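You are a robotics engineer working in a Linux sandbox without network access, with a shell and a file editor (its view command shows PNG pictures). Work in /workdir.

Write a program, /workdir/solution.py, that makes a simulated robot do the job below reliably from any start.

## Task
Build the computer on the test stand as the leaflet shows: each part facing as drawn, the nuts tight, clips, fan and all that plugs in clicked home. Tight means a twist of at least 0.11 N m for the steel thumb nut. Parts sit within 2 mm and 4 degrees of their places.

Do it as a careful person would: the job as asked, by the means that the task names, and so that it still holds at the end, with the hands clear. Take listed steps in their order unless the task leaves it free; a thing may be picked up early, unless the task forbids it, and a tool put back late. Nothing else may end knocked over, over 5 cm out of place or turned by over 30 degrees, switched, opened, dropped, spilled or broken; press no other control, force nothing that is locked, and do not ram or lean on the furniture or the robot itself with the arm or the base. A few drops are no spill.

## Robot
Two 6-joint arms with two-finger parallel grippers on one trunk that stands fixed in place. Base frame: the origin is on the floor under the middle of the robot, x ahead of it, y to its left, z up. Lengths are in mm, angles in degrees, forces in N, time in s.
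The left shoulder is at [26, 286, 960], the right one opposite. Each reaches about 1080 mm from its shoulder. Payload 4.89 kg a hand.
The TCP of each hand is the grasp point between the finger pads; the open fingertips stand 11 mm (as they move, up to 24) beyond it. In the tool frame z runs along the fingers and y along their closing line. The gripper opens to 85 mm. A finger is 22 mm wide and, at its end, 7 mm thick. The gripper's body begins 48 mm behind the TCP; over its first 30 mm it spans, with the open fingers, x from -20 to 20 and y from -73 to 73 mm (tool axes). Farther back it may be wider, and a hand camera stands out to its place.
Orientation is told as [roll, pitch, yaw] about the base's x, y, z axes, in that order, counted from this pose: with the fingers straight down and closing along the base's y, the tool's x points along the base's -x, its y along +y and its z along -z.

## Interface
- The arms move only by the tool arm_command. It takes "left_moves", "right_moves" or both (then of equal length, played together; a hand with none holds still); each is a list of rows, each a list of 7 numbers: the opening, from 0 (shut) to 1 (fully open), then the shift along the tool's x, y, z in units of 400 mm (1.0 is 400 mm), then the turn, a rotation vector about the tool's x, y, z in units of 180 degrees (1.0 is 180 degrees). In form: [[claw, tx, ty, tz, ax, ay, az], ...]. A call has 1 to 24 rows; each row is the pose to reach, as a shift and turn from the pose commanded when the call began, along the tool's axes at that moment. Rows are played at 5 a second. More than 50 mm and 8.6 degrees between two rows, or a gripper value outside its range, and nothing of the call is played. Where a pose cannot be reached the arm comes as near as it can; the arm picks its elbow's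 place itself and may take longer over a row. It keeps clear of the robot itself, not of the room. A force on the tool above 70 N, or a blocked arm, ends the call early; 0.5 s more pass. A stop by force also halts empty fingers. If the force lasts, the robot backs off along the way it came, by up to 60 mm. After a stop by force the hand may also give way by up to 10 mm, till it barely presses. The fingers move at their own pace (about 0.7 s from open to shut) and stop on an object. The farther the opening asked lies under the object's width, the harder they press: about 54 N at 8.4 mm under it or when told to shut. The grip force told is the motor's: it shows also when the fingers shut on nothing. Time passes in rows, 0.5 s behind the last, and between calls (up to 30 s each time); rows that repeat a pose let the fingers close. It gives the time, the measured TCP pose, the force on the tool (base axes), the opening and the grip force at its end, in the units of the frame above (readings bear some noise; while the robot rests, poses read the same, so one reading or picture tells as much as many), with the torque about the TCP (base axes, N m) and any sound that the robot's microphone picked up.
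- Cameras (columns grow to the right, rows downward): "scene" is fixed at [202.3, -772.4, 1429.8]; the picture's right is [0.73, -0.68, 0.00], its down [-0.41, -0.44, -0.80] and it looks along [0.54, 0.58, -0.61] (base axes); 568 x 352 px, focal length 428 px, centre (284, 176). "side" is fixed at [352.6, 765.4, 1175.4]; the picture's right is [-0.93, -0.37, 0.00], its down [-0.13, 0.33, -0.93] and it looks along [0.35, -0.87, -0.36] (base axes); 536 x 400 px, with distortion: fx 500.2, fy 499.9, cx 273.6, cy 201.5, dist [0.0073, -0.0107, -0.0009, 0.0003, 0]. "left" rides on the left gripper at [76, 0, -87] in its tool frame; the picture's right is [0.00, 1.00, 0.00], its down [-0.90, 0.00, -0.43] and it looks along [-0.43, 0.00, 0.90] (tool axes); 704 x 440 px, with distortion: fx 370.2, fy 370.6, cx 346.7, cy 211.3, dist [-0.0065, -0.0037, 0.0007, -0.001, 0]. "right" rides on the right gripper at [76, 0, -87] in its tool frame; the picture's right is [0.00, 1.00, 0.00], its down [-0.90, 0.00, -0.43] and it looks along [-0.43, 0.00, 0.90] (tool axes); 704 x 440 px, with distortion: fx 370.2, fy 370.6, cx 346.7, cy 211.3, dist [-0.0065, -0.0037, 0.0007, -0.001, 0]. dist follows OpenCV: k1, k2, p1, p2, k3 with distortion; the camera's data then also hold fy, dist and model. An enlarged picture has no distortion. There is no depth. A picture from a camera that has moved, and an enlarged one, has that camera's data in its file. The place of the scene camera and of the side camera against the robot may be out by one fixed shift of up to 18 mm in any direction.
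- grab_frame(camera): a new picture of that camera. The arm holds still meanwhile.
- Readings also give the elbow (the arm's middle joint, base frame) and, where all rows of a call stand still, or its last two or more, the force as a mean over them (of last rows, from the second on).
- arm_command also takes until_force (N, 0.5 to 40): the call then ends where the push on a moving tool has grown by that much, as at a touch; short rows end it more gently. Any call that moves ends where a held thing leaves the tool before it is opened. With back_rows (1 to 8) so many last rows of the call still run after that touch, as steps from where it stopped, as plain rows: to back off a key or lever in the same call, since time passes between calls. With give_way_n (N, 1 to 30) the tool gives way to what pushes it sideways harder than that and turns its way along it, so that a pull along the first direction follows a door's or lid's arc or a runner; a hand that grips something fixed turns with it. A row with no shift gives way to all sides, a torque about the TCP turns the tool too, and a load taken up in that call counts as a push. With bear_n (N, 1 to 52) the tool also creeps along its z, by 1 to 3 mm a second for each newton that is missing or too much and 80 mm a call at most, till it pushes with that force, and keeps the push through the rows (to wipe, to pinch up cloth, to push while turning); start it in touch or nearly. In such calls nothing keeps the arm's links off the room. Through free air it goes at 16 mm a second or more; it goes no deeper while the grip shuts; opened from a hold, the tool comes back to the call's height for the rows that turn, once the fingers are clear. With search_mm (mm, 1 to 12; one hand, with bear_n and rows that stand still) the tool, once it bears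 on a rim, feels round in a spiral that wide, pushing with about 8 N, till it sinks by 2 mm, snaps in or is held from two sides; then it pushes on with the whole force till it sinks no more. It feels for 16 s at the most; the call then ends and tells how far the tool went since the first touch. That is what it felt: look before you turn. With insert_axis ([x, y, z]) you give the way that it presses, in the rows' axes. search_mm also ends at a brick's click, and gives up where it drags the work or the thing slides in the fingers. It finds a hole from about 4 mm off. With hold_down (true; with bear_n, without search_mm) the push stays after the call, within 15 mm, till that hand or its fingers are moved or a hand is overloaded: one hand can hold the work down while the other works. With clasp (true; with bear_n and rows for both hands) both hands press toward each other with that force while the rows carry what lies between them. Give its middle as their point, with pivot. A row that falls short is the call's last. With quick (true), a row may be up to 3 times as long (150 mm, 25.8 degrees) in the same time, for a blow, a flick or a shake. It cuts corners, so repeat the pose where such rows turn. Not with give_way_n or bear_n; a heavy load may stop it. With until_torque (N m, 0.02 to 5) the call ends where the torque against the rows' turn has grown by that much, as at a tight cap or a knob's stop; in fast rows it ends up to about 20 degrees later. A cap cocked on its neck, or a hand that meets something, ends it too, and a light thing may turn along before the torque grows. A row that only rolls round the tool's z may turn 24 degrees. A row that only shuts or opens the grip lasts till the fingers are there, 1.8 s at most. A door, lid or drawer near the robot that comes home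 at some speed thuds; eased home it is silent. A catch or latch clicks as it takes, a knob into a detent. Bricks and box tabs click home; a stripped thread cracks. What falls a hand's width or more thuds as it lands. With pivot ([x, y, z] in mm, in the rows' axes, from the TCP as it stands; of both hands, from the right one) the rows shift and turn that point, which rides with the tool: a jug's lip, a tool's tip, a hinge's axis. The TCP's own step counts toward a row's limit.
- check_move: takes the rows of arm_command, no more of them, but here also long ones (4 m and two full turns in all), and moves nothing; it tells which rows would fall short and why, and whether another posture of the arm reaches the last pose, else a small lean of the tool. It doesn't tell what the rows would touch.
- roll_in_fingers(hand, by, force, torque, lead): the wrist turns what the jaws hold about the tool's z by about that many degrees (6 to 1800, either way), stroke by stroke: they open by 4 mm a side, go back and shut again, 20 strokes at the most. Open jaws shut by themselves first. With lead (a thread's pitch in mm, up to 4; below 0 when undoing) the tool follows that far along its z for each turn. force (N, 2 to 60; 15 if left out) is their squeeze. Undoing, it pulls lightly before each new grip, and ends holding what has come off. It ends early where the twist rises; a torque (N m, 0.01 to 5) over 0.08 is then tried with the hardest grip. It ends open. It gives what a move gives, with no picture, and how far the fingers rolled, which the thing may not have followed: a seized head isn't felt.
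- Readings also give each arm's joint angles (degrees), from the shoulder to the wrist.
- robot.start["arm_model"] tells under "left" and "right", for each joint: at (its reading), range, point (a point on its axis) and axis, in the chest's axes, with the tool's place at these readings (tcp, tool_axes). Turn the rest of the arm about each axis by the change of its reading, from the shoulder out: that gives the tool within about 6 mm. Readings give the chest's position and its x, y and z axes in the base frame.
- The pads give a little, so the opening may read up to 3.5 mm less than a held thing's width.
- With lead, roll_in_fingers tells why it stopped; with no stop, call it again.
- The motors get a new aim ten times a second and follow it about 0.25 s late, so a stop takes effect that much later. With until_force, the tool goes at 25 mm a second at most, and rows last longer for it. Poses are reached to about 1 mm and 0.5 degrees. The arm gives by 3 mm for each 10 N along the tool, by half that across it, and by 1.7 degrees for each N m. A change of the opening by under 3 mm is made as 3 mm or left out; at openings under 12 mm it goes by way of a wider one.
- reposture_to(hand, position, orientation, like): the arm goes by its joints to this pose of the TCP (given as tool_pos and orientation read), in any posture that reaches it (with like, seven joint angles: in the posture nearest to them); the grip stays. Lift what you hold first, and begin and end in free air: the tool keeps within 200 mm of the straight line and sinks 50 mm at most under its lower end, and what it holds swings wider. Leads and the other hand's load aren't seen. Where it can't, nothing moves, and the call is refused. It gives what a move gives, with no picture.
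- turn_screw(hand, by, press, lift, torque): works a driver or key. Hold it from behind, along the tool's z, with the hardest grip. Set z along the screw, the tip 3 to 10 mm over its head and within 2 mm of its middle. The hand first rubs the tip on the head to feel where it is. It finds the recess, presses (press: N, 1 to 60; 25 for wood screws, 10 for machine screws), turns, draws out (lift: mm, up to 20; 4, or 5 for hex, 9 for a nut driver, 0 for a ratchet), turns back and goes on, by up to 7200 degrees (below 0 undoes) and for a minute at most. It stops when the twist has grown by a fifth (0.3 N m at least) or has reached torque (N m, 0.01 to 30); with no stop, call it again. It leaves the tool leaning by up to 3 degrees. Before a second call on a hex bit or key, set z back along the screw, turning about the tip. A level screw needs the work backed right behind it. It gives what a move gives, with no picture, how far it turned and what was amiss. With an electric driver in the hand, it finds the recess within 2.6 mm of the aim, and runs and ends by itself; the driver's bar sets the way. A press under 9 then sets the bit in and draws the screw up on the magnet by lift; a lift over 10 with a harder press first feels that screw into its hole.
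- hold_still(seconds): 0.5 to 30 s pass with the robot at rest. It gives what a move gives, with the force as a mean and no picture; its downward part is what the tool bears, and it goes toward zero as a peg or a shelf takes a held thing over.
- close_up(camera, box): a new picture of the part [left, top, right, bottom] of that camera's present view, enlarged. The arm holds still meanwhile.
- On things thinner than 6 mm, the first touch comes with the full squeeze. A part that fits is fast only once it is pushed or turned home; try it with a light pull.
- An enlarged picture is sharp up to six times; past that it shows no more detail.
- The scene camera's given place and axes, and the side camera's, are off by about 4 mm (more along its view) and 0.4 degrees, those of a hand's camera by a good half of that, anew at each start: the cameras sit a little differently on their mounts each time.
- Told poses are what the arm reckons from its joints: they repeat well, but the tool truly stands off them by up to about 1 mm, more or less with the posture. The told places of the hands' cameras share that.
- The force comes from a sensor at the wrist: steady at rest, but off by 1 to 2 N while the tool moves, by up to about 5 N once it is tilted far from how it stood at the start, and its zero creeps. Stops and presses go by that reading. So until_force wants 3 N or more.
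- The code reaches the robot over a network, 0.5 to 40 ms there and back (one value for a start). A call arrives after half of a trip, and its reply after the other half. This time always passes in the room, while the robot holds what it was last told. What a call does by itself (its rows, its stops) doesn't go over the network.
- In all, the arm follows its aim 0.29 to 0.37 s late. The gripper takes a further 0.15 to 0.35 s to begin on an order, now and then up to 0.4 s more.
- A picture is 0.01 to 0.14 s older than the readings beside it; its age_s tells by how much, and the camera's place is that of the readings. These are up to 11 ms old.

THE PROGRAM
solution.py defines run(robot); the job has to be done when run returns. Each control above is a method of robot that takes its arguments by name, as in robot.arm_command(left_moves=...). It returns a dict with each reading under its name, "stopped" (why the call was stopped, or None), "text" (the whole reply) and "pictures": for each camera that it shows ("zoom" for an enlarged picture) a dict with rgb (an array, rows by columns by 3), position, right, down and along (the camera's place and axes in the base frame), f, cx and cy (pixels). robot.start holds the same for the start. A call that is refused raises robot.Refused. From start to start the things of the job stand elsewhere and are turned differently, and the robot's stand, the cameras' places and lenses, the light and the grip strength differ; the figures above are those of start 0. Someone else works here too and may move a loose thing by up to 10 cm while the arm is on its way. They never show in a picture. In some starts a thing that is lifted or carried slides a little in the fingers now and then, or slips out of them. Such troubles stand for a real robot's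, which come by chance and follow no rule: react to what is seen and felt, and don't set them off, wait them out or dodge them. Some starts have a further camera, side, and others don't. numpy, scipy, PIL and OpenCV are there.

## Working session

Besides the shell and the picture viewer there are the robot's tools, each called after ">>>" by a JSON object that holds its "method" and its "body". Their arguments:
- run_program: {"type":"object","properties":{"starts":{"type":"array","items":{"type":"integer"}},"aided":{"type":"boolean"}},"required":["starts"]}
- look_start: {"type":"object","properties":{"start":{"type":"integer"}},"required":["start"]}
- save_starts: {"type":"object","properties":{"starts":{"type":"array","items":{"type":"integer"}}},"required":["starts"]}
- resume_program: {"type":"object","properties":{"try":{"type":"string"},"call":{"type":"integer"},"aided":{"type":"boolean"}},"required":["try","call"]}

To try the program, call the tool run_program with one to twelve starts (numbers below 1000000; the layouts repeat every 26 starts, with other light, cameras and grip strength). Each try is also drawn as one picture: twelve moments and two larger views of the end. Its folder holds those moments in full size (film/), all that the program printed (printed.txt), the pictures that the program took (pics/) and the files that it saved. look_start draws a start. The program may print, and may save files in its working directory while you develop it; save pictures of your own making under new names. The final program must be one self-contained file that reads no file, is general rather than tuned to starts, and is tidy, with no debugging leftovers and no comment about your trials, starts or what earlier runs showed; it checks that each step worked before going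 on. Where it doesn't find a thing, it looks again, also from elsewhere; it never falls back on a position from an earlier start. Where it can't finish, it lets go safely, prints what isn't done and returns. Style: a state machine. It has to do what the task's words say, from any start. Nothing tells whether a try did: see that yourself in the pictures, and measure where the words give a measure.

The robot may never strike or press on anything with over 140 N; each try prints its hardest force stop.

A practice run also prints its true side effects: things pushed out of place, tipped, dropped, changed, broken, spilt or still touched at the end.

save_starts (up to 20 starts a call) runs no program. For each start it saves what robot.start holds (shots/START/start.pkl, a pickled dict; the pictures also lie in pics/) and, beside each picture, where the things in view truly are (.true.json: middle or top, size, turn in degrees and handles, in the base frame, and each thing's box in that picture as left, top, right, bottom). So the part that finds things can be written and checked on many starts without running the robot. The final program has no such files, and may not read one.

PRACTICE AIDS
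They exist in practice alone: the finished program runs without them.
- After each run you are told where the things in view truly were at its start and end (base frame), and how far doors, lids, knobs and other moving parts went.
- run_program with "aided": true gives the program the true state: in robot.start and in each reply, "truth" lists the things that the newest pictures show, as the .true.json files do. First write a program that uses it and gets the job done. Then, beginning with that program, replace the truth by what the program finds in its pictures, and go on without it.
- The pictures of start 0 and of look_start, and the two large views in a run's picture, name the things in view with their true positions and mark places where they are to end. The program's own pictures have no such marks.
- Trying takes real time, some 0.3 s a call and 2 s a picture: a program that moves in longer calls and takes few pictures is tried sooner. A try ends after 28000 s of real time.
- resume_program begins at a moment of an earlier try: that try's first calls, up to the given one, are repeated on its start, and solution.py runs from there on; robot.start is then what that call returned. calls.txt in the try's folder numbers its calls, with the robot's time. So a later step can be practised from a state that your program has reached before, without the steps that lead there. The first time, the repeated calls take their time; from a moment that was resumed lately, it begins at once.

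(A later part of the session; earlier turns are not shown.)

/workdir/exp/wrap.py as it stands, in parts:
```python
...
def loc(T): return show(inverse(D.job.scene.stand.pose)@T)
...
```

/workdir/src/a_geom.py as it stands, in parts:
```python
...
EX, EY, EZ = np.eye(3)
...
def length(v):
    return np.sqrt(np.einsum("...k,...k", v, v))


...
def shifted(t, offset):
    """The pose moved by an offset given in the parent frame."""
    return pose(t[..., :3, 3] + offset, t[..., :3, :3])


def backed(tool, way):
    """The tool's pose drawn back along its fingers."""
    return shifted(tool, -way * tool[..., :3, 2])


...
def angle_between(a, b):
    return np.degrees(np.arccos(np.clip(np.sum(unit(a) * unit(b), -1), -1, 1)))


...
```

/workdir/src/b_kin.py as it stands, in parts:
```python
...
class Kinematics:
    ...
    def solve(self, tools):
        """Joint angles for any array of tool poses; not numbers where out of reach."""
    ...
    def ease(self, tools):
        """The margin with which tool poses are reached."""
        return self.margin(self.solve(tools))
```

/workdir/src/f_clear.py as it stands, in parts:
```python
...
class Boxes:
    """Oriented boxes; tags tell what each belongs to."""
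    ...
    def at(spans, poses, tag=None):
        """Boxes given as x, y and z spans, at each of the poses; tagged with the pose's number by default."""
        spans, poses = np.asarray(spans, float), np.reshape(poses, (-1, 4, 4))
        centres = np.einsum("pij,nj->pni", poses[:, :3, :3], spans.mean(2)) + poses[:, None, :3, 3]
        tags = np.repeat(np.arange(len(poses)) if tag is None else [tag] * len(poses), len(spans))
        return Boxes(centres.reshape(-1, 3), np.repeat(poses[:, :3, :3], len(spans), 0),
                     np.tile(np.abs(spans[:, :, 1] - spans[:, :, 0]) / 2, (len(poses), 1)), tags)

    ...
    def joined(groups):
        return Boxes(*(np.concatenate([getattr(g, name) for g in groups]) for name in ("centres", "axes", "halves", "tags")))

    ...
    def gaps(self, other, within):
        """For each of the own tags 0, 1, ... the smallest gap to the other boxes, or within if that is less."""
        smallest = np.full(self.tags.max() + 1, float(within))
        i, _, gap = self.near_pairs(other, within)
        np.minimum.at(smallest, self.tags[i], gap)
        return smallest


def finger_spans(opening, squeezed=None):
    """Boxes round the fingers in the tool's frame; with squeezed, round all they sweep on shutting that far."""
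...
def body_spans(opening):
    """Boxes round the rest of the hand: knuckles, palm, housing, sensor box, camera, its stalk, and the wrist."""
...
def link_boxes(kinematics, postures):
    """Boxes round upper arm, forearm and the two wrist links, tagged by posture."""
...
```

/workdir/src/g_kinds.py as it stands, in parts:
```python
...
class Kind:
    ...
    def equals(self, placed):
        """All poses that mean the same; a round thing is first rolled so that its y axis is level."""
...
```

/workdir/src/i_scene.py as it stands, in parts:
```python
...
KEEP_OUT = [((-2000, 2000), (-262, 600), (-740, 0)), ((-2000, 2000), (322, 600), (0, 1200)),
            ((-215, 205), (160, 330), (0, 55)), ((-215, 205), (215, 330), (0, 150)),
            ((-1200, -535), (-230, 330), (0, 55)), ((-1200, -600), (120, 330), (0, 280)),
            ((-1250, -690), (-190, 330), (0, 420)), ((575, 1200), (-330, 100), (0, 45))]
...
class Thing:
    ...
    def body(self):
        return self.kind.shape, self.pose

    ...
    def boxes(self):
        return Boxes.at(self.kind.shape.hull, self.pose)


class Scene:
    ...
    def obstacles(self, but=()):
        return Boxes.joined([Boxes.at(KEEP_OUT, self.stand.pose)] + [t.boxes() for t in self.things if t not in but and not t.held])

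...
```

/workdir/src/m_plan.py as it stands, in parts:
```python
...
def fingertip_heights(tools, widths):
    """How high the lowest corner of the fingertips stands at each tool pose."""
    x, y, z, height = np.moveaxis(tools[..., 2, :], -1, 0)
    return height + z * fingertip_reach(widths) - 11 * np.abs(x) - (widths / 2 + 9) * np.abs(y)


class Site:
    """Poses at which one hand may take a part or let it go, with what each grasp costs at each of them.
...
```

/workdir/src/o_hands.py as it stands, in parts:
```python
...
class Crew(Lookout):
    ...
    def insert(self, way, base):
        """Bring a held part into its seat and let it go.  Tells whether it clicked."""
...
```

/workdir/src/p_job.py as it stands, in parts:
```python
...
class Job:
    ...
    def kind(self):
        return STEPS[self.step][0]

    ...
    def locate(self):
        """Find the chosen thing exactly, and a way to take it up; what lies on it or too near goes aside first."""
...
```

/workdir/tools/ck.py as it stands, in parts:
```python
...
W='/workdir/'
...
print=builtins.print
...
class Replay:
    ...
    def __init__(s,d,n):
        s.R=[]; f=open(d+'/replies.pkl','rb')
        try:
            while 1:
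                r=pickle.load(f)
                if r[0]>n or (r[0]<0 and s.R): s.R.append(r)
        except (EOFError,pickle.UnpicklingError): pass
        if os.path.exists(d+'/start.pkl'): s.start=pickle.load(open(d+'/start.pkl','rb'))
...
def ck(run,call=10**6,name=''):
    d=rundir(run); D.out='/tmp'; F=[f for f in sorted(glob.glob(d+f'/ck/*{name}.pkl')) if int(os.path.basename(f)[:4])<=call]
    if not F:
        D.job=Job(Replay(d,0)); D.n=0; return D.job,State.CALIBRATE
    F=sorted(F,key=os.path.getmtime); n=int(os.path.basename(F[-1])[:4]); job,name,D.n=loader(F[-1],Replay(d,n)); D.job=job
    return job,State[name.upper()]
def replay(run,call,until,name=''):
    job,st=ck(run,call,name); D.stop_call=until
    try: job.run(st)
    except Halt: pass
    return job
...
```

```bash
cd /workdir; tools/lg 037_start26 795 1100 170 | grep -v "register\|    at \|pregrasp" | head -120
```

```text
[800]   held 2 0.54 change in tool [ 0.7 -0.2  2.7] [ 0.4 -2.5 -0.4]
[802]   feel {'until_force': 4.0} True [ 0.2 -0.2 10.4] F [-1.7  1.6  2.4]
[807] TXT heard: snap
[810] CHECK power module step 13 t=1928 cpu=51 
[811]   seat error [0.3 0.2 0.6]
[811] >> power module fitted
[811] CHOOSE  step 14 t=1928 cpu=52 
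[811] LOCATE network card step 14 t=1928 cpu=52 
[816]   relocate network card True 0.67 [360.1 174.6   7.5][ 90.3   6.5 -61.1] moved [0.3 1.3 0.3] err 
[816]   way_to_seat r20/t17/w44 in part [ 1.  19.8 21.8][ 90.   0. -10.] 0.7s
[816] PICK network card step 14 t=1940 cpu=53 
[821]   feel {'until_force': 6} False [0.  0.1 0.6] F [-0.8  0.9  0.9]
[822]   grips True 44.1 43.5
[823]   grips True 44.1 43.5
[823]   way_over l10/t54/w72 in part [-0.8 -1.6 33.9][180.  10. -90.] 0.2s
[823] PASS_OVER network card step 14 t=1954 cpu=53 
[824] STOP stopped in row 12 (right hand): the held thing left the tool; the commanded pose is now the measured one
[824] TXT heard: thud
[824] >> pass_over: the right arm was stopped: stopped in row 12 (right hand): the held thing left the tool; the commanded pose is now the measured one
[825] SEARCH  step 14 t=1959 cpu=53 
[830]   discovered [('network card', 0.61, [239, 142, 12])] missing []
[830] CHOOSE  step 14 t=1970 cpu=53 
[830] LOCATE network card step 14 t=1970 cpu=53 
[834]   relocate network card True 0.50 [260.6 146.4  12.6][ 89.1  -5.2 -78.4] moved [ 0.9  0.2 -2. ] err 
[834]   way_to_seat r17/t15/w44 in part [ 8.1 15.  21.8][ 90.   0. -20.] 0.2s
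[834] PICK network card step 14 t=1978 cpu=55 
[838]   feel {'until_force': 6} False [-0.6  0.5 -0.1] F [-0.6  1.   1. ]
[839]   grips True 44.1 43.5
[840]   grips True 44.1 43.5
[840]   way_over l10/t54/w72 in part [-0.8 -1.6 33.9][180.  10. -90.] 0.1s
[840] PASS_OVER network card step 14 t=1991 cpu=55 
[846]   held 2 0.42 change in tool [0.1 0.1 0.2] [-0.7  0.6  0. ]
[848]   feel {'until_force': 6} False [ 0.5 -0.4  0.2] F [ 1.5  1.1 -0.5]
[849]   grips True 71.8 71.9
[851]   grips True 71.8 71.9
[851] INSERT network card step 14 t=2015 cpu=55 l3/t10/w72 in part [-0.8 -1.6 33.9][180.  10. -90.]
[859]   held 2 0.65 change in tool [ 1.6 -0.1 -0.2] [0.1 0.6 0.5]
[862]   feel {'until_force': 4.0} True [0.3 0.2 5.6] F [0.4 0.5 0.9]
[868] TXT heard: snap
[871] CHECK network card step 14 t=2058 cpu=56 
[872]   seat error [ 0.2 -0.2  0.3]
[872] >> network card fitted
[872] CHOOSE  step 15 t=2058 cpu=56 
[872] LOCATE graphics card step 15 t=2058 cpu=56 
[878]   relocate graphics card True 0.60 [ 407.1 -133.8   12.6][90.6  0.  70.6] moved [-0.6  0.6 -0. ] err 
[878]   way_to_seat r18/t10/w57 in part [ 2.4 13.4 28.7][-90.  -0. 170.] 0.6s
[878] PICK graphics card step 15 t=2074 cpu=57 
[882]   feel {'until_force': 6} False [ 0.2 -0.4  0. ] F [ 1.2  0.2 -0.3]
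[883]   grips True 58.1 57.4
[884]   grips True 58.1 57.4
[884]   way_over l10/t43/w6 in part [-35.9  -2.1  55.5][180. -20.   0.] 0.1s
[884] PASS_OVER graphics card step 15 t=2086 cpu=57 
[890]   held 2 0.52 change in tool [ 1.  -0.3  0.7] [-2.2  0.1 -0.5]
[892]   feel {'until_force': 6} False [-0.1  0.4 -0.3] F [ 1.4  1.  -0.5]
[893]   grips True 5.9 6.1
[895]   grips True 5.9 6.1
[895] INSERT graphics card step 15 t=2113 cpu=57 l3/t20/w6 in part [-35.9  -2.1  55.5][180. -20.   0.]
[902]   held 2 0.51 change in tool [ 0.1  0.1 -0.1] [-0.1  0.1  0. ]
[904]   feel {'until_force': 4.0} True [ 0.3 -0.6  8. ] F [ 1.4  1.1 -1.9]
[911] TXT heard: snap
[914] CHECK graphics card step 15 t=2155 cpu=58 
[915]   seat error [0.1 0.1 0. ]
[915] >> graphics card fitted
[915] CHOOSE  step 16 t=2155 cpu=58 
[915] LOCATE diagnostic card step 16 t=2155 cpu=58 
[921]   relocate diagnostic card True 0.73 [ -77.8 -163.1    7.2][89.6  4.3 92.3] moved [-0.9 -0.1  1.1] err 
[921]   way_to_seat l18/t6/w40 in part [-5.9 19.1 19.8][ -90.    0. -170.] 0.8s
[921] PICK diagnostic card step 16 t=2171 cpu=60 
[928]   feel {'until_force': 6} False [-0.4 -0.5 -0.1] F [0.6 1.  0.4]
[929]   grips True 39.9 39.5
[930]   grips True 39.9 39.5
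[930]   way_over r10/t51/w72 in part [-0.8 -1.3 30. ][180.  10. -90.] 0.1s
[930] PASS_OVER diagnostic card step 16 t=2194 cpu=60 
[934]   held 2 0.70 change in tool [ 0.3 -0.5 -0.4] [2.  0.1 0. ]
[938]   feel {'until_force': 6} False [-0.2  0.3  0.4] F [-0.8  1.   1. ]
[939]   grips True 71.8 71.9
[941]   grips True 71.8 71.9
[941] INSERT diagnostic card step 16 t=2216 cpu=60 r3/t10/w72 in part [-0.8 -1.3 30. ][180.  10. -90.]
[948]   held 2 0.58 change in tool [ 0.1 -0.1  0.4] [-0.1  0.4 -0.5]
[951]   feel {'until_force': 4.0} True [0.1 0.1 5.6] F [0.5 0.5 1.6]
[954] TXT heard: snap
[957] CHECK diagnostic card step 16 t=2256 cpu=61 
[958]   seat error [ 0.2 -0.1  0.3]
[958] >> diagnostic card fitted
[958] CHOOSE  step 17 t=2256 cpu=61 
[958] LOCATE beeper step 17 t=2256 cpu=61 
[965]   relocate beeper True 0.64 [-153.6  104.3    8.3][101.9 -72.6  76.5] moved [ 0.7 -0.3  0.5] err 
[965]   way_to_seat NONE 0.6s
[965]   way_to_drag l15/t30 shift [-55.   0.   0.] 2.5s
[965]   way_aside l15/t30 shift [-55.   0.   0.] 2.8s
[965] DRAG beeper step 17 t=2275 cpu=64 
[967]   feel {'until_force': 4.0} True [0.1 0.1 7.8] F [ 1.2  0.6 -0.1]
[969]   feel {'until_force': 21.0} False [-0.7 -0.7  0.3] F [ 1.3  0.6 -0.5]
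[970] CHOOSE beeper step 17 t=2292 cpu=64 
[970] LOCATE beeper step 17 t=2292 cpu=64 
[975]   relocate beeper False 0.64 [-152.8   48.6    8.3][101.9 -72.6  76.5] moved [0. 0. 0.] err 
[975] SEARCH  step 17 t=2305 cpu=65 
[980]   discovered [('beeper', 0.63, [-144, 102, 7])] missing []
[980] CHOOSE  step 17 t=2315 cpu=65 
[980] LOCATE beeper step 17 t=2315 cpu=66 
[985]   relocate beeper True 0.67 [-153.1  102.9    7.5][112.4 -79.5  67. ] moved [0.5 0.2 0.1] err 
[985]   way_to_seat NONE 0.2s
[985]   way_to_drag l15/t30 shift [-55.   0.   0.] 1.6s
[985]   way_aside l15/t30 shift [-55.   0.   0.] 1.9s
[985] DRAG beeper step 17 t=2323 cpu=68 
[987]   feel {'until_force': 4.0} True [-0.1 -0.2  8.7] F [0.7 0.4 0.1]
[989]   feel {'until_force': 21.0} False [ 0.6  0.1 -0.2] F [ 1.1  0.3 -0.4]
[990] CHOOSE beeper step 17 t=2338 cpu=68 
[990] LOCATE beeper step 17 t=2338 cpu=68 
[995]   relocate beeper False 0.67 [-153.2   48.5    7.5][112.4 -79.5  67. ] moved [0. 0. 0.] err 
[995] SEARCH  step 17 t=2351 cpu=69 
[1000]   discovered [('beeper', 0.66, [-144, 99, 7])] missing []
[1000] CHOOSE  step 17 t=2361 cpu=69 
[1000] LOCATE beeper step 17 t=2361 cpu=69 
[1005]   relocate beeper True 0.58 [-151.8   99.5    7.4][ 32.2 -87.8 148.2] moved [ 0.2 -0.5  0.9] err 
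[1005]   way_to_seat NONE 0.2s
[1005]   way_to_drag l15/t30 shift [-55.   0.   0.] 2.0s
[1005]   way_aside l15/t30 shift [-55.   0.   0.] 2.2s
[1005] DRAG beeper step 17 t=2370 cpu=71 
[1007]   feel {'until_force': 4.0} True [ 0.1 -0.2  8.7] F [ 1.1 -0.2  0. ]
```

```bash
cd /workdir; tools/lg 037_start29 195 300 170 | grep -v "register" | head -90; sed -n '/def nut_shape/,/^def /p' src/d_models.py
```

```text
[195]   pregrasp [0.2 0.2 0.1] open 26.0
[197]   feel {'until_force': 6} False [-0.4  0.4  0.3] F [0.1 0.1 0.5]
[198]   grips True 14.8 16.0
[199]   grips True 14.8 16.0
[199]   way_over NONE 0.4s
[199] PUT_DOWN thumb nut step 1 t=407 cpu=27 l21/t52/w16 in part [18.6  0.   7.5][180.  90.   0.]
[201]   feel {'until_force': 4.0} True [-0.4  0.6  6.4] F [-0.7  1.   1.7]
[204] CHOOSE thumb nut step 1 t=419 cpu=27 
[204] LOCATE thumb nut step 1 t=419 cpu=27 
[209]   relocate thumb nut True 0.68 [ -92.7 -227.1   -0.1][ -0.4   2.5 -85.6] moved [ 0.4 -0.3 -1.4] err 
[209]   way_to_seat r11/t3/w16 in part [-0.   0.  27.1][180.   0.   0.] 0.6s
[209] PICK thumb nut step 1 t=434 cpu=28 
[211]   pregrasp [ 0.4 -0.2 -0.2] open 30.0
[213]   feel {'until_force': 6} False [-0.5  0.2 -0.5] F [-0.2 -0.6  0.8]
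[214]   grips True 15.6 16.0
[215]   grips True 15.6 16.0
[215] INSERT thumb nut step 1 t=446 cpu=28 r3/t0/w16 in part [-0.   0.  27.1][180.   0.   0.]
[220]   held 2 0.72 change in tool [-0.3  0.  -0.5] [-0.4  0.7 -0.2]
[223]   feel {'until_force': 4.0} True [0.6 0.2 4.3] F [ 0.1 -0.4  0.9]
[226] TIGHTEN thumb nut step 1 t=469 cpu=28 
[226]   strokes left 5.6 270 tilt 0
[226]   strokes right 5.5 270 tilt 0
[230]   feel {'until_force': 6} False [-0.1  0.2 -0.2] F [-0.5  0.1  0.3]
[246]   stroke 8 {'until_torque': 0.12} True short 3 op 14.8
[248]   stroke 1 {'until_torque': 0.3} True short 42 op 14.8
[250]   stroke 1 {'until_torque': 0.3} True short 13 op 14.8
[252] CHECK thumb nut step 1 t=561 cpu=29 
[253]   seat error [0.5 0.7 1. ]
[253] >> thumb nut fitted
[253] CHOOSE  step 2 t=561 cpu=29 
[253] LOCATE thumb nut step 2 t=561 cpu=29 
[259]   relocate thumb nut True 0.59 [-204.6 -197.3   12.7][  0.3   0.6 -53.4] moved [-4.7 -2.9 -5.3] err 
[259]   way_to_seat l15/t20/w16 in part [-3.4  0.  28.9][180.  20. 180.] 0.8s
[259] PICK thumb nut step 2 t=576 cpu=30 
[261]   pregrasp [-0.2 -0.  -0.1] open 30.0
[263]   feel {'until_force': 6} False [ 0.3 -0.8 -0.3] F [0.1 0.1 0.1]
[264]   grips True 14.8 16.0
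[265] STOP stopped in row 7 (left hand): the held thing left the tool; the commanded pose is now the measured one
[265] >> pick: the left arm was stopped: stopped in row 7 (left hand): the held thing left the tool; the commanded pose is now the measured one
[266] SEARCH  step 2 t=592 cpu=31 
[270]   discovered [('thumb nut', 0.65, [-208, -200, 18])] missing []
[270] CHOOSE  step 2 t=601 cpu=31 
[270] LOCATE thumb nut step 2 t=601 cpu=31 
[274]   relocate thumb nut True 0.70 [-207.7 -200.3   12.5][-0.1 -0.1 94.2] moved [ 0.  -0.3 -0.3] err 
[274]   way_to_seat l16/t20/w16 in part [-3.4  0.  28.9][180.  20. 180.] 0.8s
[274] PICK thumb nut step 2 t=607 cpu=32 
[276]   pregrasp [-0.4  0.2 -0. ] open 30.0
[278]   feel {'until_force': 6} False [-0.1 -0.1  0. ] F [ 0.  -0.1  0. ]
[279]   grips True 15.6 16.0
[280]   grips True 15.6 16.0
[280] INSERT thumb nut step 2 t=621 cpu=32 l4/t20/w16 in part [-3.4  0.  28.9][180.  20. 180.]
[285]   held 2 0.72 change in tool [-0.7  0.1  1.8] [-0.7 -0.3  0.2]
[287]   feel {'until_force': 4.0} False [ 0.6  0.2 -0.5] F [ 3.2  1.3 -0.1]
[290] TIGHTEN thumb nut step 2 t=644 cpu=33 
[290]   strokes left 20.6 40 tilt 23
[290]   strokes right 26.1 30 tilt 19
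[294]   feel {'until_force': 6} False [-0.   0.2 -0.2] F [-0.5  0.6  0.2]
def nut_shape():
    return Shape([cylinder("z", (0, 10), (0, 0), 16.1, STEEL), cylinder("z", (-0.03, 10.03), (0, 0), 4.4, HOLE, sides=16)])


def processor_shape():
```

```bash
cd /workdir; cat tools/mont.py /tmp/z.py; cat src/f_clear.py; sed -n '/def stand_shape/,/^def /p;/def beeper_shape/,/^def /p;/def power_shape/,/^def /p;/def leaflet_shape/,/^def /p' src/d_models.py; ls runs/037_start26/o | sed -n '/096[0-9]/p'; ls runs/037_start33/o | grep -i beeper | head -5;  ls runs/037_start32/o | grep -i power | head -3
```

```text
import sys,cv2,numpy as np
def mont(files,out,cols=2,scale=1.0,labels=None):
    ims=[cv2.imread(f) if isinstance(f,str) else f for f in files]
    h=max(i.shape[0] for i in ims); w=max(i.shape[1] for i in ims)
    rows=(len(ims)+cols-1)//cols
    M=np.zeros((rows*h,cols*w,3),np.uint8)
    for k,i in enumerate(ims):
        i=i.copy()
        lab=labels[k] if labels else (files[k] if isinstance(files[k],str) else str(k))
        cv2.putText(i,lab[-40:],(3,14),0,0.5,(0,255,255),1)
        M[k//cols*h:k//cols*h+i.shape[0],k%cols*w:k%cols*w+i.shape[1]]=i
    if scale!=1: M=cv2.resize(M,None,fx=scale,fy=scale,interpolation=cv2.INTER_AREA if scale<1 else cv2.INTER_CUBIC)
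    cv2.imwrite(out,M)
if __name__=='__main__':
    mont(sys.argv[4:],sys.argv[1],int(sys.argv[2]),float(sys.argv[3]))
import sys; sys.path.insert(0,'/tmp'); from r import replies
import cv2,numpy as np
sys.path.insert(0,'/workdir/tools'); from mont import mont
def pics(run,ns):
    out={}
    for n,name,r in replies(run):
        if n in ns and name=='close_up': out[n]=cv2.imdecode(r['pictures']['zoom']['rgb'],1)[:,:,::-1].copy()
        if n>max(ns): break
    return out
if __name__=='__main__':
    ims=[];labs=[]; crop=int(sys.argv[2])
    for a in sys.argv[3:]:
        run,ns=a.split(':'); P=pics(run,list(map(int,ns.split(','))))
        for n,im in P.items():
            h,w=im.shape[:2]
            if crop: im=cv2.resize(im[max(h//2-crop,0):h//2+crop,w//2-crop:w//2+crop],(330,330),interpolation=cv2.INTER_CUBIC)
            ims.append(im); labs.append(f'{run[-7:]} {n}')
    mont(ims,'/workdir/v/a.png',int(sys.argv[1]),1.0,labs)


# ----------------------------------------------------------------------------
# Keeping clear: oriented boxes and the gaps between them.
# ----------------------------------------------------------------------------

class Boxes:
    """Oriented boxes; tags tell what each belongs to."""

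    def __init__(self, centres, axes, halves, tags):
        self.centres, self.axes, self.halves, self.tags = centres, axes, halves, tags
        self.extents = np.einsum("nij,nj->ni", np.abs(axes), halves)

    @staticmethod
    def at(spans, poses, tag=None):
        """Boxes given as x, y and z spans, at each of the poses; tagged with the pose's number by default."""
        spans, poses = np.asarray(spans, float), np.reshape(poses, (-1, 4, 4))
        centres = np.einsum("pij,nj->pni", poses[:, :3, :3], spans.mean(2)) + poses[:, None, :3, 3]
        tags = np.repeat(np.arange(len(poses)) if tag is None else [tag] * len(poses), len(spans))
        return Boxes(centres.reshape(-1, 3), np.repeat(poses[:, :3, :3], len(spans), 0),
                     np.tile(np.abs(spans[:, :, 1] - spans[:, :, 0]) / 2, (len(poses), 1)), tags)

    @staticmethod
    def joined(groups):
        return Boxes(*(np.concatenate([getattr(g, name) for g in groups]) for name in ("centres", "axes", "halves", "tags")))

    def near_pairs(self, other, within):
        """The pairs that may be nearer than within: own indices, the other's, and their gaps (below 0 in overlap)."""
        low, high = self.centres - self.extents - within, self.centres + self.extents + within
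        other_low, other_high = other.centres - other.extents, other.centres + other.extents
        around = np.flatnonzero(np.all((other_high > low.min(0)) & (other_low < high.max(0)), axis=1))
        near = np.ones((len(low), len(around)), bool)
        for k in range(3):
            near &= (other_high[around, k] > low[:, k, None]) & (other_low[around, k] < high[:, k, None])
        i, j = np.nonzero(near)
        j = around[j]
        turn = self.axes[i].transpose(0, 2, 1) @ other.axes[j]
        shift = np.einsum("pki,pk->pi", self.axes[i], other.centres[j] - self.centres[i])
        a, b, size = self.halves[i], other.halves[j], np.abs(turn)
        on_own = np.abs(shift) - a - np.einsum("pij,pj->pi", size, b)
        on_other = np.abs(np.einsum("pij,pi->pj", turn, shift)) - b - np.einsum("pij,pi->pj", size, a)
        one, two = [1, 2, 0], [2, 0, 1]
        on_edges = (np.abs(shift[:, two, None] * turn[:, one] - shift[:, one, None] * turn[:, two])
                    - a[:, one, None] * size[:, two] - a[:, two, None] * size[:, one]
                    - b[:, None, one] * size[:, :, two] - b[:, None, two] * size[:, :, one])
        sine = np.sqrt(np.maximum(1 - turn ** 2, 0))
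        on_edges = np.where(sine > 0.02, on_edges / np.maximum(sine, 0.02), -1e9).reshape(-1, 9)
        return i, j, np.hstack([on_own, on_other, on_edges]).max(1)

    def gaps(self, other, within):
        """For each of the own tags 0, 1, ... the smallest gap to the other boxes, or within if that is less."""
        smallest = np.full(self.tags.max() + 1, float(within))
        i, _, gap = self.near_pairs(other, within)
        np.minimum.at(smallest, self.tags[i], gap)
        return smallest


def finger_spans(opening, squeezed=None):
    """Boxes round the fingers in the tool's frame; with squeezed, round all they sweep on shutting that far."""
    inner = (opening if squeezed is None else squeezed) / 2
    face, tip = opening / 2, fingertip_reach(2 * inner)
    spans = []
    for sign in (-1, 1):
        spans += [((-11, 11), (sign * inner, sign * (face + 7)), (tip - 39, tip)),
                  ((-7.5, 7.5), (sign * (inner + 6), sign * (face + 13.2)), (tip - 41, tip - 6.3))]
    return spans


def body_spans(opening):
    """Boxes round the rest of the hand: knuckles, palm, housing, sensor box, camera, its stalk, and the wrist."""
    tip, knuckle, link = fingertip_reach(opening), 47 + 0.36 * opening, 66 + 0.13 * opening
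    spans = [((-16, 16), (sign * opening / 2, sign * knuckle), (tip - 58, tip - 39)) for sign in (-1, 1)]
    return spans + [((-21, 21), (-link, link), (-96, tip - 58)), ((-38, 38), (-42, 42), (-165, -96)),
                    ((-57, -30), (-20, 20), (-122, -82)), ((60, 102), (-16, 16), (-117, -82)),
                    ((37, 70), (-8, 8), (-128, -100)), ((-41, 41), (-41, 41), (-295, -165))]


def link_boxes(kinematics, postures):
    """Boxes round upper arm, forearm and the two wrist links, tagged by posture."""
    elbow, first, second, third, inward = kinematics.chain(postures)[1]
    starts = np.concatenate([kinematics.base + 138 * inward, elbow, first, second])
    ends = np.concatenate([elbow + 138 * inward, first, second, third])
    radii = np.repeat([65.0, 52.0, 46.0, 46.0], len(postures))
    return Boxes((starts + ends) / 2, frame_zy(ends - starts, np.concatenate([inward, inward, third - second, inward])),
                 np.column_stack([radii, radii, length(ends - starts) / 2 + radii + 8]), np.tile(np.arange(len(postures)), 4))
def stand_shape():
    """The test stand; its origin lies on the bench under the middle of the four studs."""
    solids = [box(square(249.6), (-104.7, 104.2), (4.8, 6), PLATE), box((-122, -118), (-14, 69), (6, 52), ORANGE)]
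    for hole in BOARD_HOLES:
        solids += [cylinder("z", (6, 18), hole, 10, BRASS, sides=6), cylinder("z", (18, 26.6), hole, 4.05, STEEL),
                   cylinder("z", (26.6, 28.1), hole, 4.05, STEEL, 2)]
    return Shape(solids)


def nut_shape():
def power_shape():
    return Shape([box(square(6.7), square(50.1), (0, 6.1), WHITE), box(square(10.6), square(52.2), (6.1, 14.1), WHITE),
                  box((-3.1, -1.1), square(52.1), (14.1, 38), CARD_GOLD),
                  box(decal(-3.1), square(44.4), (17.7, 34.1), WHITE)]
                 + [cylinder("z", (14.1, 35), (2, y), 5.9, COPPER if y < 0 else BLACK, sides=16)
                    for y in (-20, -12, 4, 12, 20)])


def card_solids(plug, length, height, colour):
def beeper_shape():
    return Shape([cylinder("z", (0, 1), (0, 0), 2.7, GOLD, 5, sides=16), cylinder("z", (1, 6.1), (0, 0), 5, GOLD, sides=16),
                  cylinder("z", (6.1, 17.4), (0, 0), 12.5, BLACK)])


def rack_shape():
def leaflet_shape():
    """The leaflet on its backing; its origin is the middle of its lower edge."""
    return Shape([box(square(420), (0, 300), (-4, 0), WHITE)])


def fingertip_reach(opening):
0965_89_loc_beeper.jpg
0109_07_loc_beeper.jpg
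0118_08_loc_beeper.jpg
0127_10_loc_beeper.jpg
0137_11_loc_beeper.jpg
0145_13_loc_beeper.jpg
0839_63_loc_power_module.jpg
0849_64_loc_power_module.jpg
0859_66_loc_power_module.jpg
```

```bash
cd /workdir; python tools/mont.py v/a.png 1 0.9 runs/037_start26/o/0965_89_loc_beeper.jpg runs/037_start33/o/0109_07_loc_beeper.jpg runs/037_start32/o/0839_63_loc_power_module.jpg; sed -n '/def fingertip_reach/,$p' src/d_models.py;  sed -n '/def board_shape/,/^def /p' src/d_models.py; grep -n "^BOARD_\|_AT = " src/*.py
```

```text
def fingertip_reach(opening):
    """How far the fingertips stand beyond the TCP."""
    return np.sqrt(57.5 ** 2 - (opening / 2 - 5.7) ** 2) - 33.2


def pad_shape(opening):
    """The two finger pads, in the tool's frame."""
    tip, half, radius, length = fingertip_reach(opening), 10.95, 4.75, 37.35
    arc = [(half - radius + radius * math.cos(a), tip - radius + radius * math.sin(a))
           for a in np.radians(np.linspace(0, 90, 7))]
    outline = [(half, tip - length)] + arc + [(-x, z) for x, z in arc[::-1]] + [(-half, tip - length)]
    face, rubber = opening / 2, 1.53
    solids = []
    for sign in (-1, 1):
        solids += [extrude("y", (sign * face, sign * (face + rubber)), outline, FINGER_GREY, True),
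                   extrude("y", (sign * (face + rubber), sign * (face + 6.6)), outline, PAD_GREY, True)]
    return Shape(solids)


def finger_shape(opening):
    """The fingers behind the pads, as far as they stand in the own camera's way."""
    tip, face = fingertip_reach(opening), opening / 2
    profile = [(6.6, -38), (6.6, -6.2), (11.6, -6.2), (13.9, -11.2), (13.9, -38)]
    knuckle = [(2, -56), (1.2, -37.5), (15, -37.5), (47 - 0.14 * opening, -48), (47 - 0.14 * opening, -56)]
    return Shape([extrude("x", square(width), [(sign * (face + y), tip + z) for y, z in outline], FINGER_GREY)
                  for sign in (-1, 1) for width, outline in ((14.4, profile), (27, knuckle))])
def board_shape():
    solids = [box(square(226), square(186), (-BOARD_THICKNESS, 0), BOARD_BLUE),
              box((-113, -89), (-5, 60.1), (0, 27.2), ALUMINIUM),
              slab(PROCESSOR_AT, (45, 45), (0, 3), BLACK),
              extrude("z", decal(0), [(-58, 14), (-44.6, 14), (-58, 27.4)], YELLOW),
              slab(STICK_AT, (76, 18), (0, 1), BLACK),
              box((-86, -82.8), about(STICK_AT[1], 22.2), (0, 6.3), ORANGE),
              slab((25, -13), (22, 22), (0, 3), BLACK),
              cylinder("z", (0, 6.6), BEEPER_AT, 13.2, WHITE),
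              cylinder("z", decal(6.6), BEEPER_AT, 5.6, (90, 90, 90))]
    for hole in BOARD_HOLES:
        solids += [cylinder("z", decal(0), hole, 12.1, WHITE), cylinder("z", decal(0.03), hole, 5.1, HOLE)]
    for centre in STUDS_AT:
        solids += [cylinder("z", (0, 12.1), centre, 10.1, BRASS, sides=6),
                   cylinder("z", (12.1, 26.4), centre, 5.1, STEEL),
                   cylinder("z", (26.4, 27.9), centre, 5.1, STEEL, 2.5)]
    solids += socket(PROCESSOR_AT, (38.3, 38.3), (45.2, 45.2), (3, 6.5), (1.2, 1.4), WHITE, (10.4, 10.4))
    solids += socket(STICK_AT, (81, 23), (86, 28), (0, 5.4), (1, 1.1), BLACK, (7.4, 7.4))
    solids += socket(POWER_AT, (7.8, 50.8), (13.7, 56.7), (0, 6.5), (1.0, 1.0), WHITE)
    solids.append(slab(POWER_AT, (7.8, 50.8), (0, 0.6), BLACK))
    for centre in MEMORY_AT:
        solids += socket(centre, (2.6, 134), (8.5, 142), (0, 6.4), (1, 1), BLACK)
        solids += [wall("x", about(centre[0], 8.5), centre[1] + sign * 67.0, centre[1] + sign * 71, (6.4, 16.1),
                        (2.0, 2.0), colour) for sign, colour in ((-1, WHITE), (1, BLACK))]
    for centre, length, colour in ((NETWORK_AT, 26.7, SLOT_GREEN), (GRAPHICS_AT, 80.7, SLOT_RED),
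                                   (DIAGNOSTIC_AT, 40.7, SLOT_PURPLE), (CELL_AT, 10.7, YELLOW)):
        solids += socket(centre, (length, 2.6), (length + 5.8, 8.6), (0, 6.45), (1, 1), colour)
    solids += [slab((25 + k * 3.4, -13), (1.7, 22), (3, 17.2), BLACK) for k in range(-3, 4)]
    solids += [cylinder("z", (0, 8.5), (12 * k - 66, 86), 6.5, STEEL, sides=16) for k in range(8)]
    solids += [slab((-80, y), (8, 8), (0, 5.1), BLACK) for y in (18, 30, 66)]
    return Shape(solids)


def stand_shape():
src/d_models.py:22:BOARD_BLUE = (68, 88, 114)
src/d_models.py:36:BOARD_THICKNESS = 2.4
src/d_models.py:37:BOARD_HOLES = list(itertools.product((-103.0, 103.0), (-83.0, 83.0)))
src/d_models.py:38:PROCESSOR_AT = (-22, 48)
src/d_models.py:39:STUDS_AT = [(-68, 48), (24, 48)]
src/d_models.py:40:STICK_AT = (-40, -2)
src/d_models.py:41:MEMORY_AT = [(52, 12), (73, 12)]
src/d_models.py:42:POWER_AT = (100, 5)
src/d_models.py:43:NETWORK_AT = (-50, -31)
src/d_models.py:44:GRAPHICS_AT = (-25, -56)
src/d_models.py:45:DIAGNOSTIC_AT = (-40, -84)
src/d_models.py:46:CELL_AT = (28, -83)
src/d_models.py:47:BEEPER_AT = (70, -78)
```

View /workdir/v/a.png

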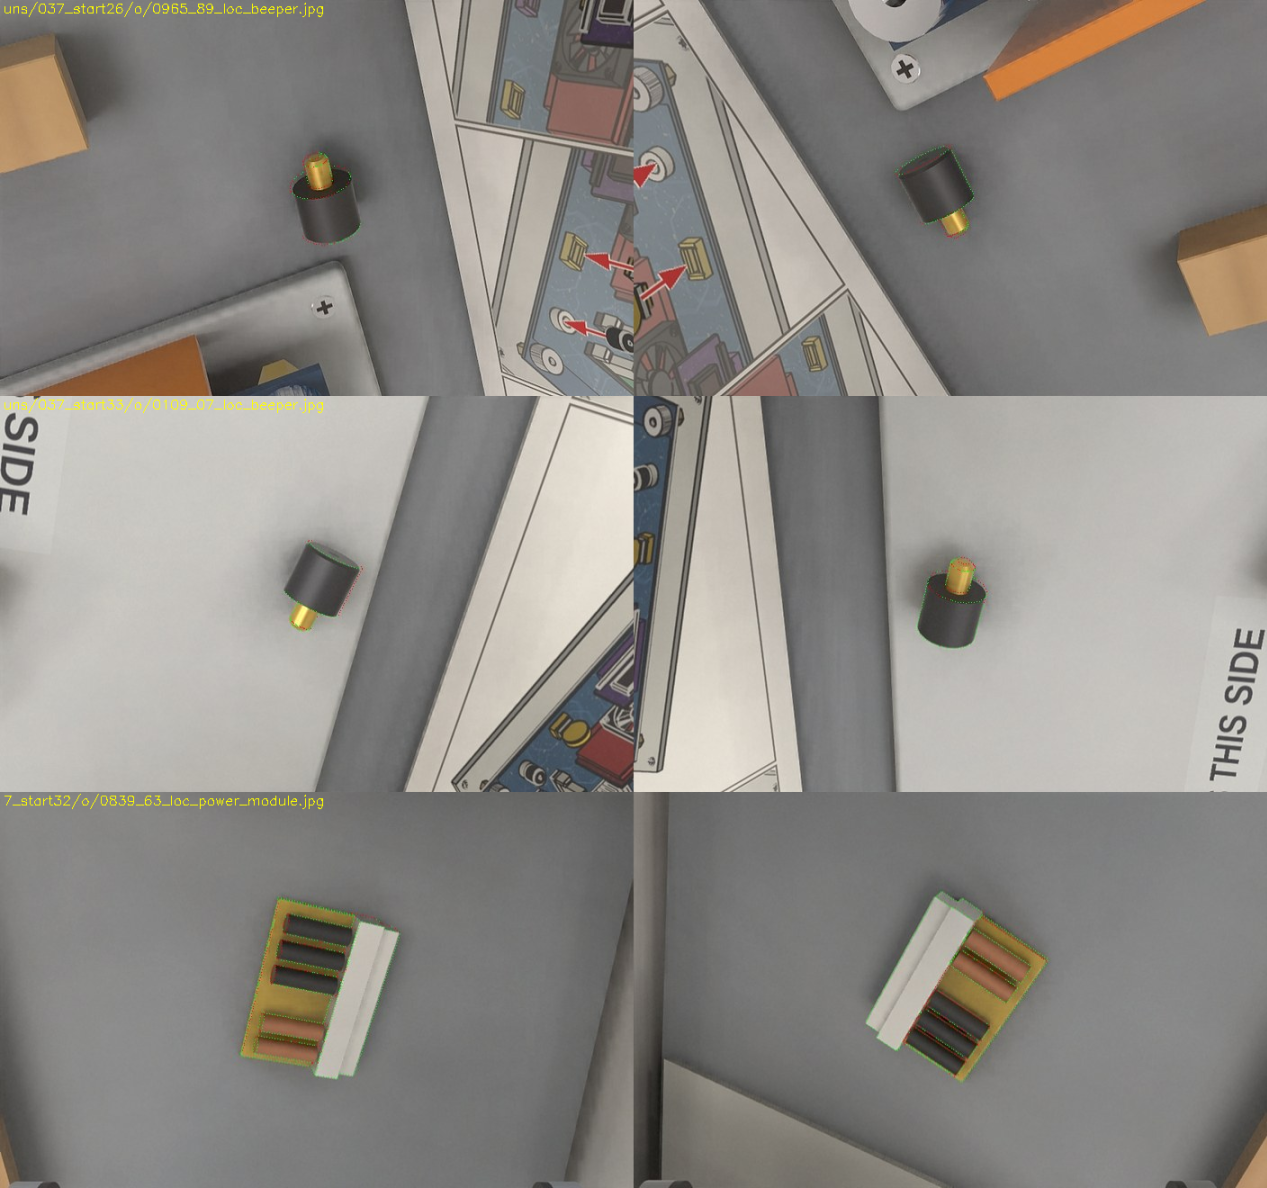

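```bash
cd /workdir; export OMP_NUM_THREADS=1; cat src/b_kin.py | sed -n 1,76p; cat > /tmp/why.py <<'E'
import sys; sys.path.insert(0,'/workdir/tools')
from ck import *
G=Site.__init__.__globals__
for run,call in (('037_start26',966),('037_start33',110),('037_start32',840)):
    job=replay(run,call-8,call-1,'locate') if 0 else None
    job,st=ck(run,call-1,'locate'); th=job.thing; job.crew.locate(th); P=job.crew.planner; sc=job.scene
    print(run,th.kind.name,loc(th.pose),np.round(th.centre))
    for arm in job.arms:
        g=th.kind.grasps; poses=th.kind.equals(th.pose); tools=(poses@g.tools[:,None]); W=np.repeat(g.widths,len(poses)); tools=tools.reshape(-1,4,4)
        tilt=angle_between(tools[:,:3,2],-EZ); tip=fingertip_heights(tools,W)-sc.level
        m=(tilt<75)&(tip>-2.5); tools,W,tilt,tip=tools[m],W[m],tilt[m],tip[m]
        e0=arm.kinematics.ease(tools); e1=arm.kinematics.ease(shifted(tools,EZ*35)); e2=arm.kinematics.ease(backed(tools,40))
        m=e0>0; tools,W,tilt,tip,e0,e1,e2=[a[m] for a in (tools,W,tilt,tip,e0,e1,e2)]
        print(' ',arm.name,'dist',round(length((th.centre-arm.kinematics.base)[:2])),'reachable',len(tools))
        if not len(tools): continue
        ob=sc.obstacles([th]); ob2=Boxes.joined([Boxes.at(KEEP_OUT[1:],sc.stand.pose)]+[t.boxes() for t in sc.things if t is not th])
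        nar=np.zeros(len(tools)); body=nar.copy(); link=nar.copy()
        for w in np.unique(W):
            a=W==w; nar[a]=Boxes.at(finger_spans(w+4,w),tools[a]).gaps(ob2,5); body[a]=Boxes.at(body_spans(w+13),tools[a]).gaps(ob,12); link[a]=link_boxes(arm.kinematics,arm.kinematics.solve(tools[a])).gaps(ob,12)
        marg=np.min([tip-.6,nar-.6,(body-4)/2,(link-4)/2,(e0-3)/2,(e1-3)/2,(e2-3)/2],0)
        for k in np.argsort(-marg)[:4]: print('    w',W[k],'tilt %.0f tip %.1f nar %.1f body %.1f link %.1f ease %.1f %.1f %.1f'%(tilt[k],tip[k],nar[k],body[k],link[k],e0[k],e1[k],e2[k]))
E
python /tmp/why.py 2>&1 | grep -v "^\["; grep -h "discovered" runs/0[12]*_start0/log.txt | grep -o "('beeper'[^)]*)" | sort | uniq -c | head; grep -m3 discovered runs/037_start26/log.txt | grep -o "('beeper'[^)]*)"
```

```text
# ----------------------------------------------------------------------------
# Arm kinematics: base turn, three parallel joints and a wrist.
# ----------------------------------------------------------------------------

class Kinematics:
    """Closed-form kinematics of one arm, in the posture family that the arm starts in."""

    def __init__(self, model, chest):
        moving = [0, 1, 3, 4, 5, 6]
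        points = apply(chest, np.array(model["point"])[moving])
        axes = np.array(model["axis"])[moving] @ chest[:3, :3].T
        tcp = apply(chest, model["tcp"])
        self.limits = np.array(model["range"], float)[moving]
        self.limits[2, 0], self.limits[4, 0] = 10.0, 12.0
        self.base = points[0]
        self.mirror = 1.0 if axes[0][2] > 0 else -1.0
        across = unit(axes[1])

        def in_plane(a, b):
            return float(np.linalg.norm((b - a) - across * ((b - a) @ across)))

        self.upper = in_plane(points[1], points[2])
        self.fore = in_plane(points[2], points[3])
        self.offset = abs(float((points[4] - points[0]) @ across))
        self.wrist = abs(float((points[5] - points[4]) @ axes[4]))
        self.hand = abs(float((tcp - points[4]) @ axes[5]))

    def _frame(self, turn, pitch):
        """The arm plane's normal, and the directions along and across the last link in that plane."""
        out = EX * np.cos(turn) + EY * self.mirror * np.sin(turn)
        inward = -EX * np.sin(turn) + EY * self.mirror * np.cos(turn)
        return out, inward, out * np.cos(pitch) - EZ * np.sin(pitch), -out * np.sin(pitch) - EZ * np.cos(pitch)

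    def chain(self, q):
        """Tool poses, and the joint centres from the shoulder to the wrist, for any array of postures."""
        a1, a2, a3, a4, a5, a6 = np.moveaxis(np.radians(q), -1, 0)[..., None]
        out, inward, link, down = self._frame(a1, a2 + a3 - a4)
        elbow = self.base + self.upper * (out * np.sin(a2) + EZ * np.cos(a2))
        first = elbow + self.fore * (out * np.sin(a2 + a3) + EZ * np.cos(a2 + a3))
        second = first + inward * self.offset
        third = second + link * self.wrist
        z = down * np.sin(a5) + inward * np.cos(a5)
        x = -link * np.cos(a6) + (inward * np.sin(a5) - down * np.cos(a5)) * np.sin(a6)
        return pose(third + z * self.hand, np.stack([x, np.cross(z, x), z], -1)), (elbow, first, second, third, inward)

    def forward(self, q):
        return self.chain(q)[0]

    def solve(self, tools):
        """Joint angles for any array of tool poses; not numbers where out of reach."""
        x, z = tools[..., :3, 0], tools[..., :3, 2]
        third = tools[..., :3, 3] - z * self.hand - self.base
        with np.errstate(invalid="ignore", divide="ignore"):
            a1 = (np.arctan2(self.mirror * third[..., 1], third[..., 0])
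                  - np.arcsin(self.offset / np.hypot(third[..., 0], third[..., 1])))[..., None]
            out = self._frame(a1, 0.0)[0]
            pitch = np.arctan2(-dot(z, out), -z[..., 2:])
            _, inward, link, down = self._frame(a1, pitch)
            a5 = np.arccos(np.clip(dot(z, inward), -1, 1))
            a6 = np.arctan2(dot(x, inward * np.sin(a5) - down * np.cos(a5)), -dot(x, link))
            first = third - link * self.wrist
            reach, height = dot(first, out), first[..., 2:]
            cosine = (reach ** 2 + height ** 2 - self.upper ** 2 - self.fore ** 2) / (2 * self.upper * self.fore)
            a3 = np.arccos(cosine)
        a2 = np.arctan2(reach, height) - np.arctan2(self.fore * np.sin(a3), self.upper + self.fore * cosine)
        return np.degrees(np.concatenate([a1, a2, a3, a2 + a3 - pitch, a5, a6], -1))

    def margin(self, q):
        """Degrees to the nearest joint limit or singular posture; far below 0 out of reach."""
        return np.nan_to_num(np.minimum(q - self.limits[:, 0], self.limits[:, 1] - q).min(-1), nan=-180.0)

    def ease(self, tools):
        """The margin with which tool poses are reached."""
        return self.margin(self.solve(tools))
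037_start26 beeper [-153.6  104.3    8.3][101.9 -72.6  76.5] [969.  25. 748.]
  left dist 991 reachable 2404
    w 17.4 tilt 20 tip 3.4 nar 2.5 body 2.6 link 12.0 ease 4.3 3.1 13.3
    w 17.4 tilt 20 tip 3.4 nar 2.5 body 2.6 link 12.0 ease 4.3 3.1 9.2
    w 17.4 tilt 20 tip 3.4 nar 2.5 body 2.6 link 12.0 ease 4.3 3.1 13.3
    w 17.4 tilt 20 tip 3.4 nar 2.5 body 2.6 link 12.0 ease 4.3 3.1 9.2
  right dist 1012 reachable 2072
    w 12.5 tilt 30 tip -1.4 nar 4.0 body 5.5 link 12.0 ease 2.4 2.8 14.8
    w 12.5 tilt 30 tip -1.4 nar 4.0 body 5.5 link 12.0 ease 2.4 2.8 14.8
    w 12.5 tilt 30 tip -1.4 nar 4.0 body 5.5 link 12.0 ease 2.4 2.8 14.8
    w 12.5 tilt 30 tip -1.4 nar 4.0 body 5.5 link 12.0 ease 2.4 2.8 14.8
037_start33 beeper [-3.6 87.9 11.4][ 105.   -84.6 -118.2] [1004. -158.  751.]
  left dist 1107 reachable 0
  right dist 980 reachable 6184
    w 17.4 tilt 20 tip 8.3 nar 2.3 body 12.0 link 12.0 ease 10.7 9.7 16.9
    w 17.4 tilt 20 tip 8.3 nar 2.3 body 12.0 link 12.0 ease 10.7 9.7 17.4
    w 17.4 tilt 20 tip 8.3 nar 2.3 body 12.0 link 12.0 ease 10.7 9.7 17.4
    w 17.4 tilt 20 tip 8.3 nar 2.3 body 12.0 link 12.0 ease 10.7 9.7 16.9
037_start32 power module [282.  226.6   6.8][ 177.4  -84.5 -103.1] [1073. -397.  745.]
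  left dist 1302 reachable 0
  right dist 1013 reachable 334
    w 52.2 tilt 26 tip -1.0 nar 5.0 body -12.2 link 12.0 ease 4.0 4.2 17.1
    w 52.2 tilt 26 tip -1.0 nar 5.0 body -12.2 link 12.0 ease 4.0 4.2 4.7
    w 52.2 tilt 26 tip -2.3 nar 5.0 body -12.2 link 12.0 ease 3.3 3.6 16.8
    w 52.2 tilt 26 tip -2.3 nar 5.0 body -12.2 link 12.0 ease 3.3 3.6 4.7
      1 ('beeper', 0.61, [-144, 105, 5])
      1 ('beeper', 0.63, [-144, 105, 6])
('beeper', 0.43, [-145, 103, 7])
```

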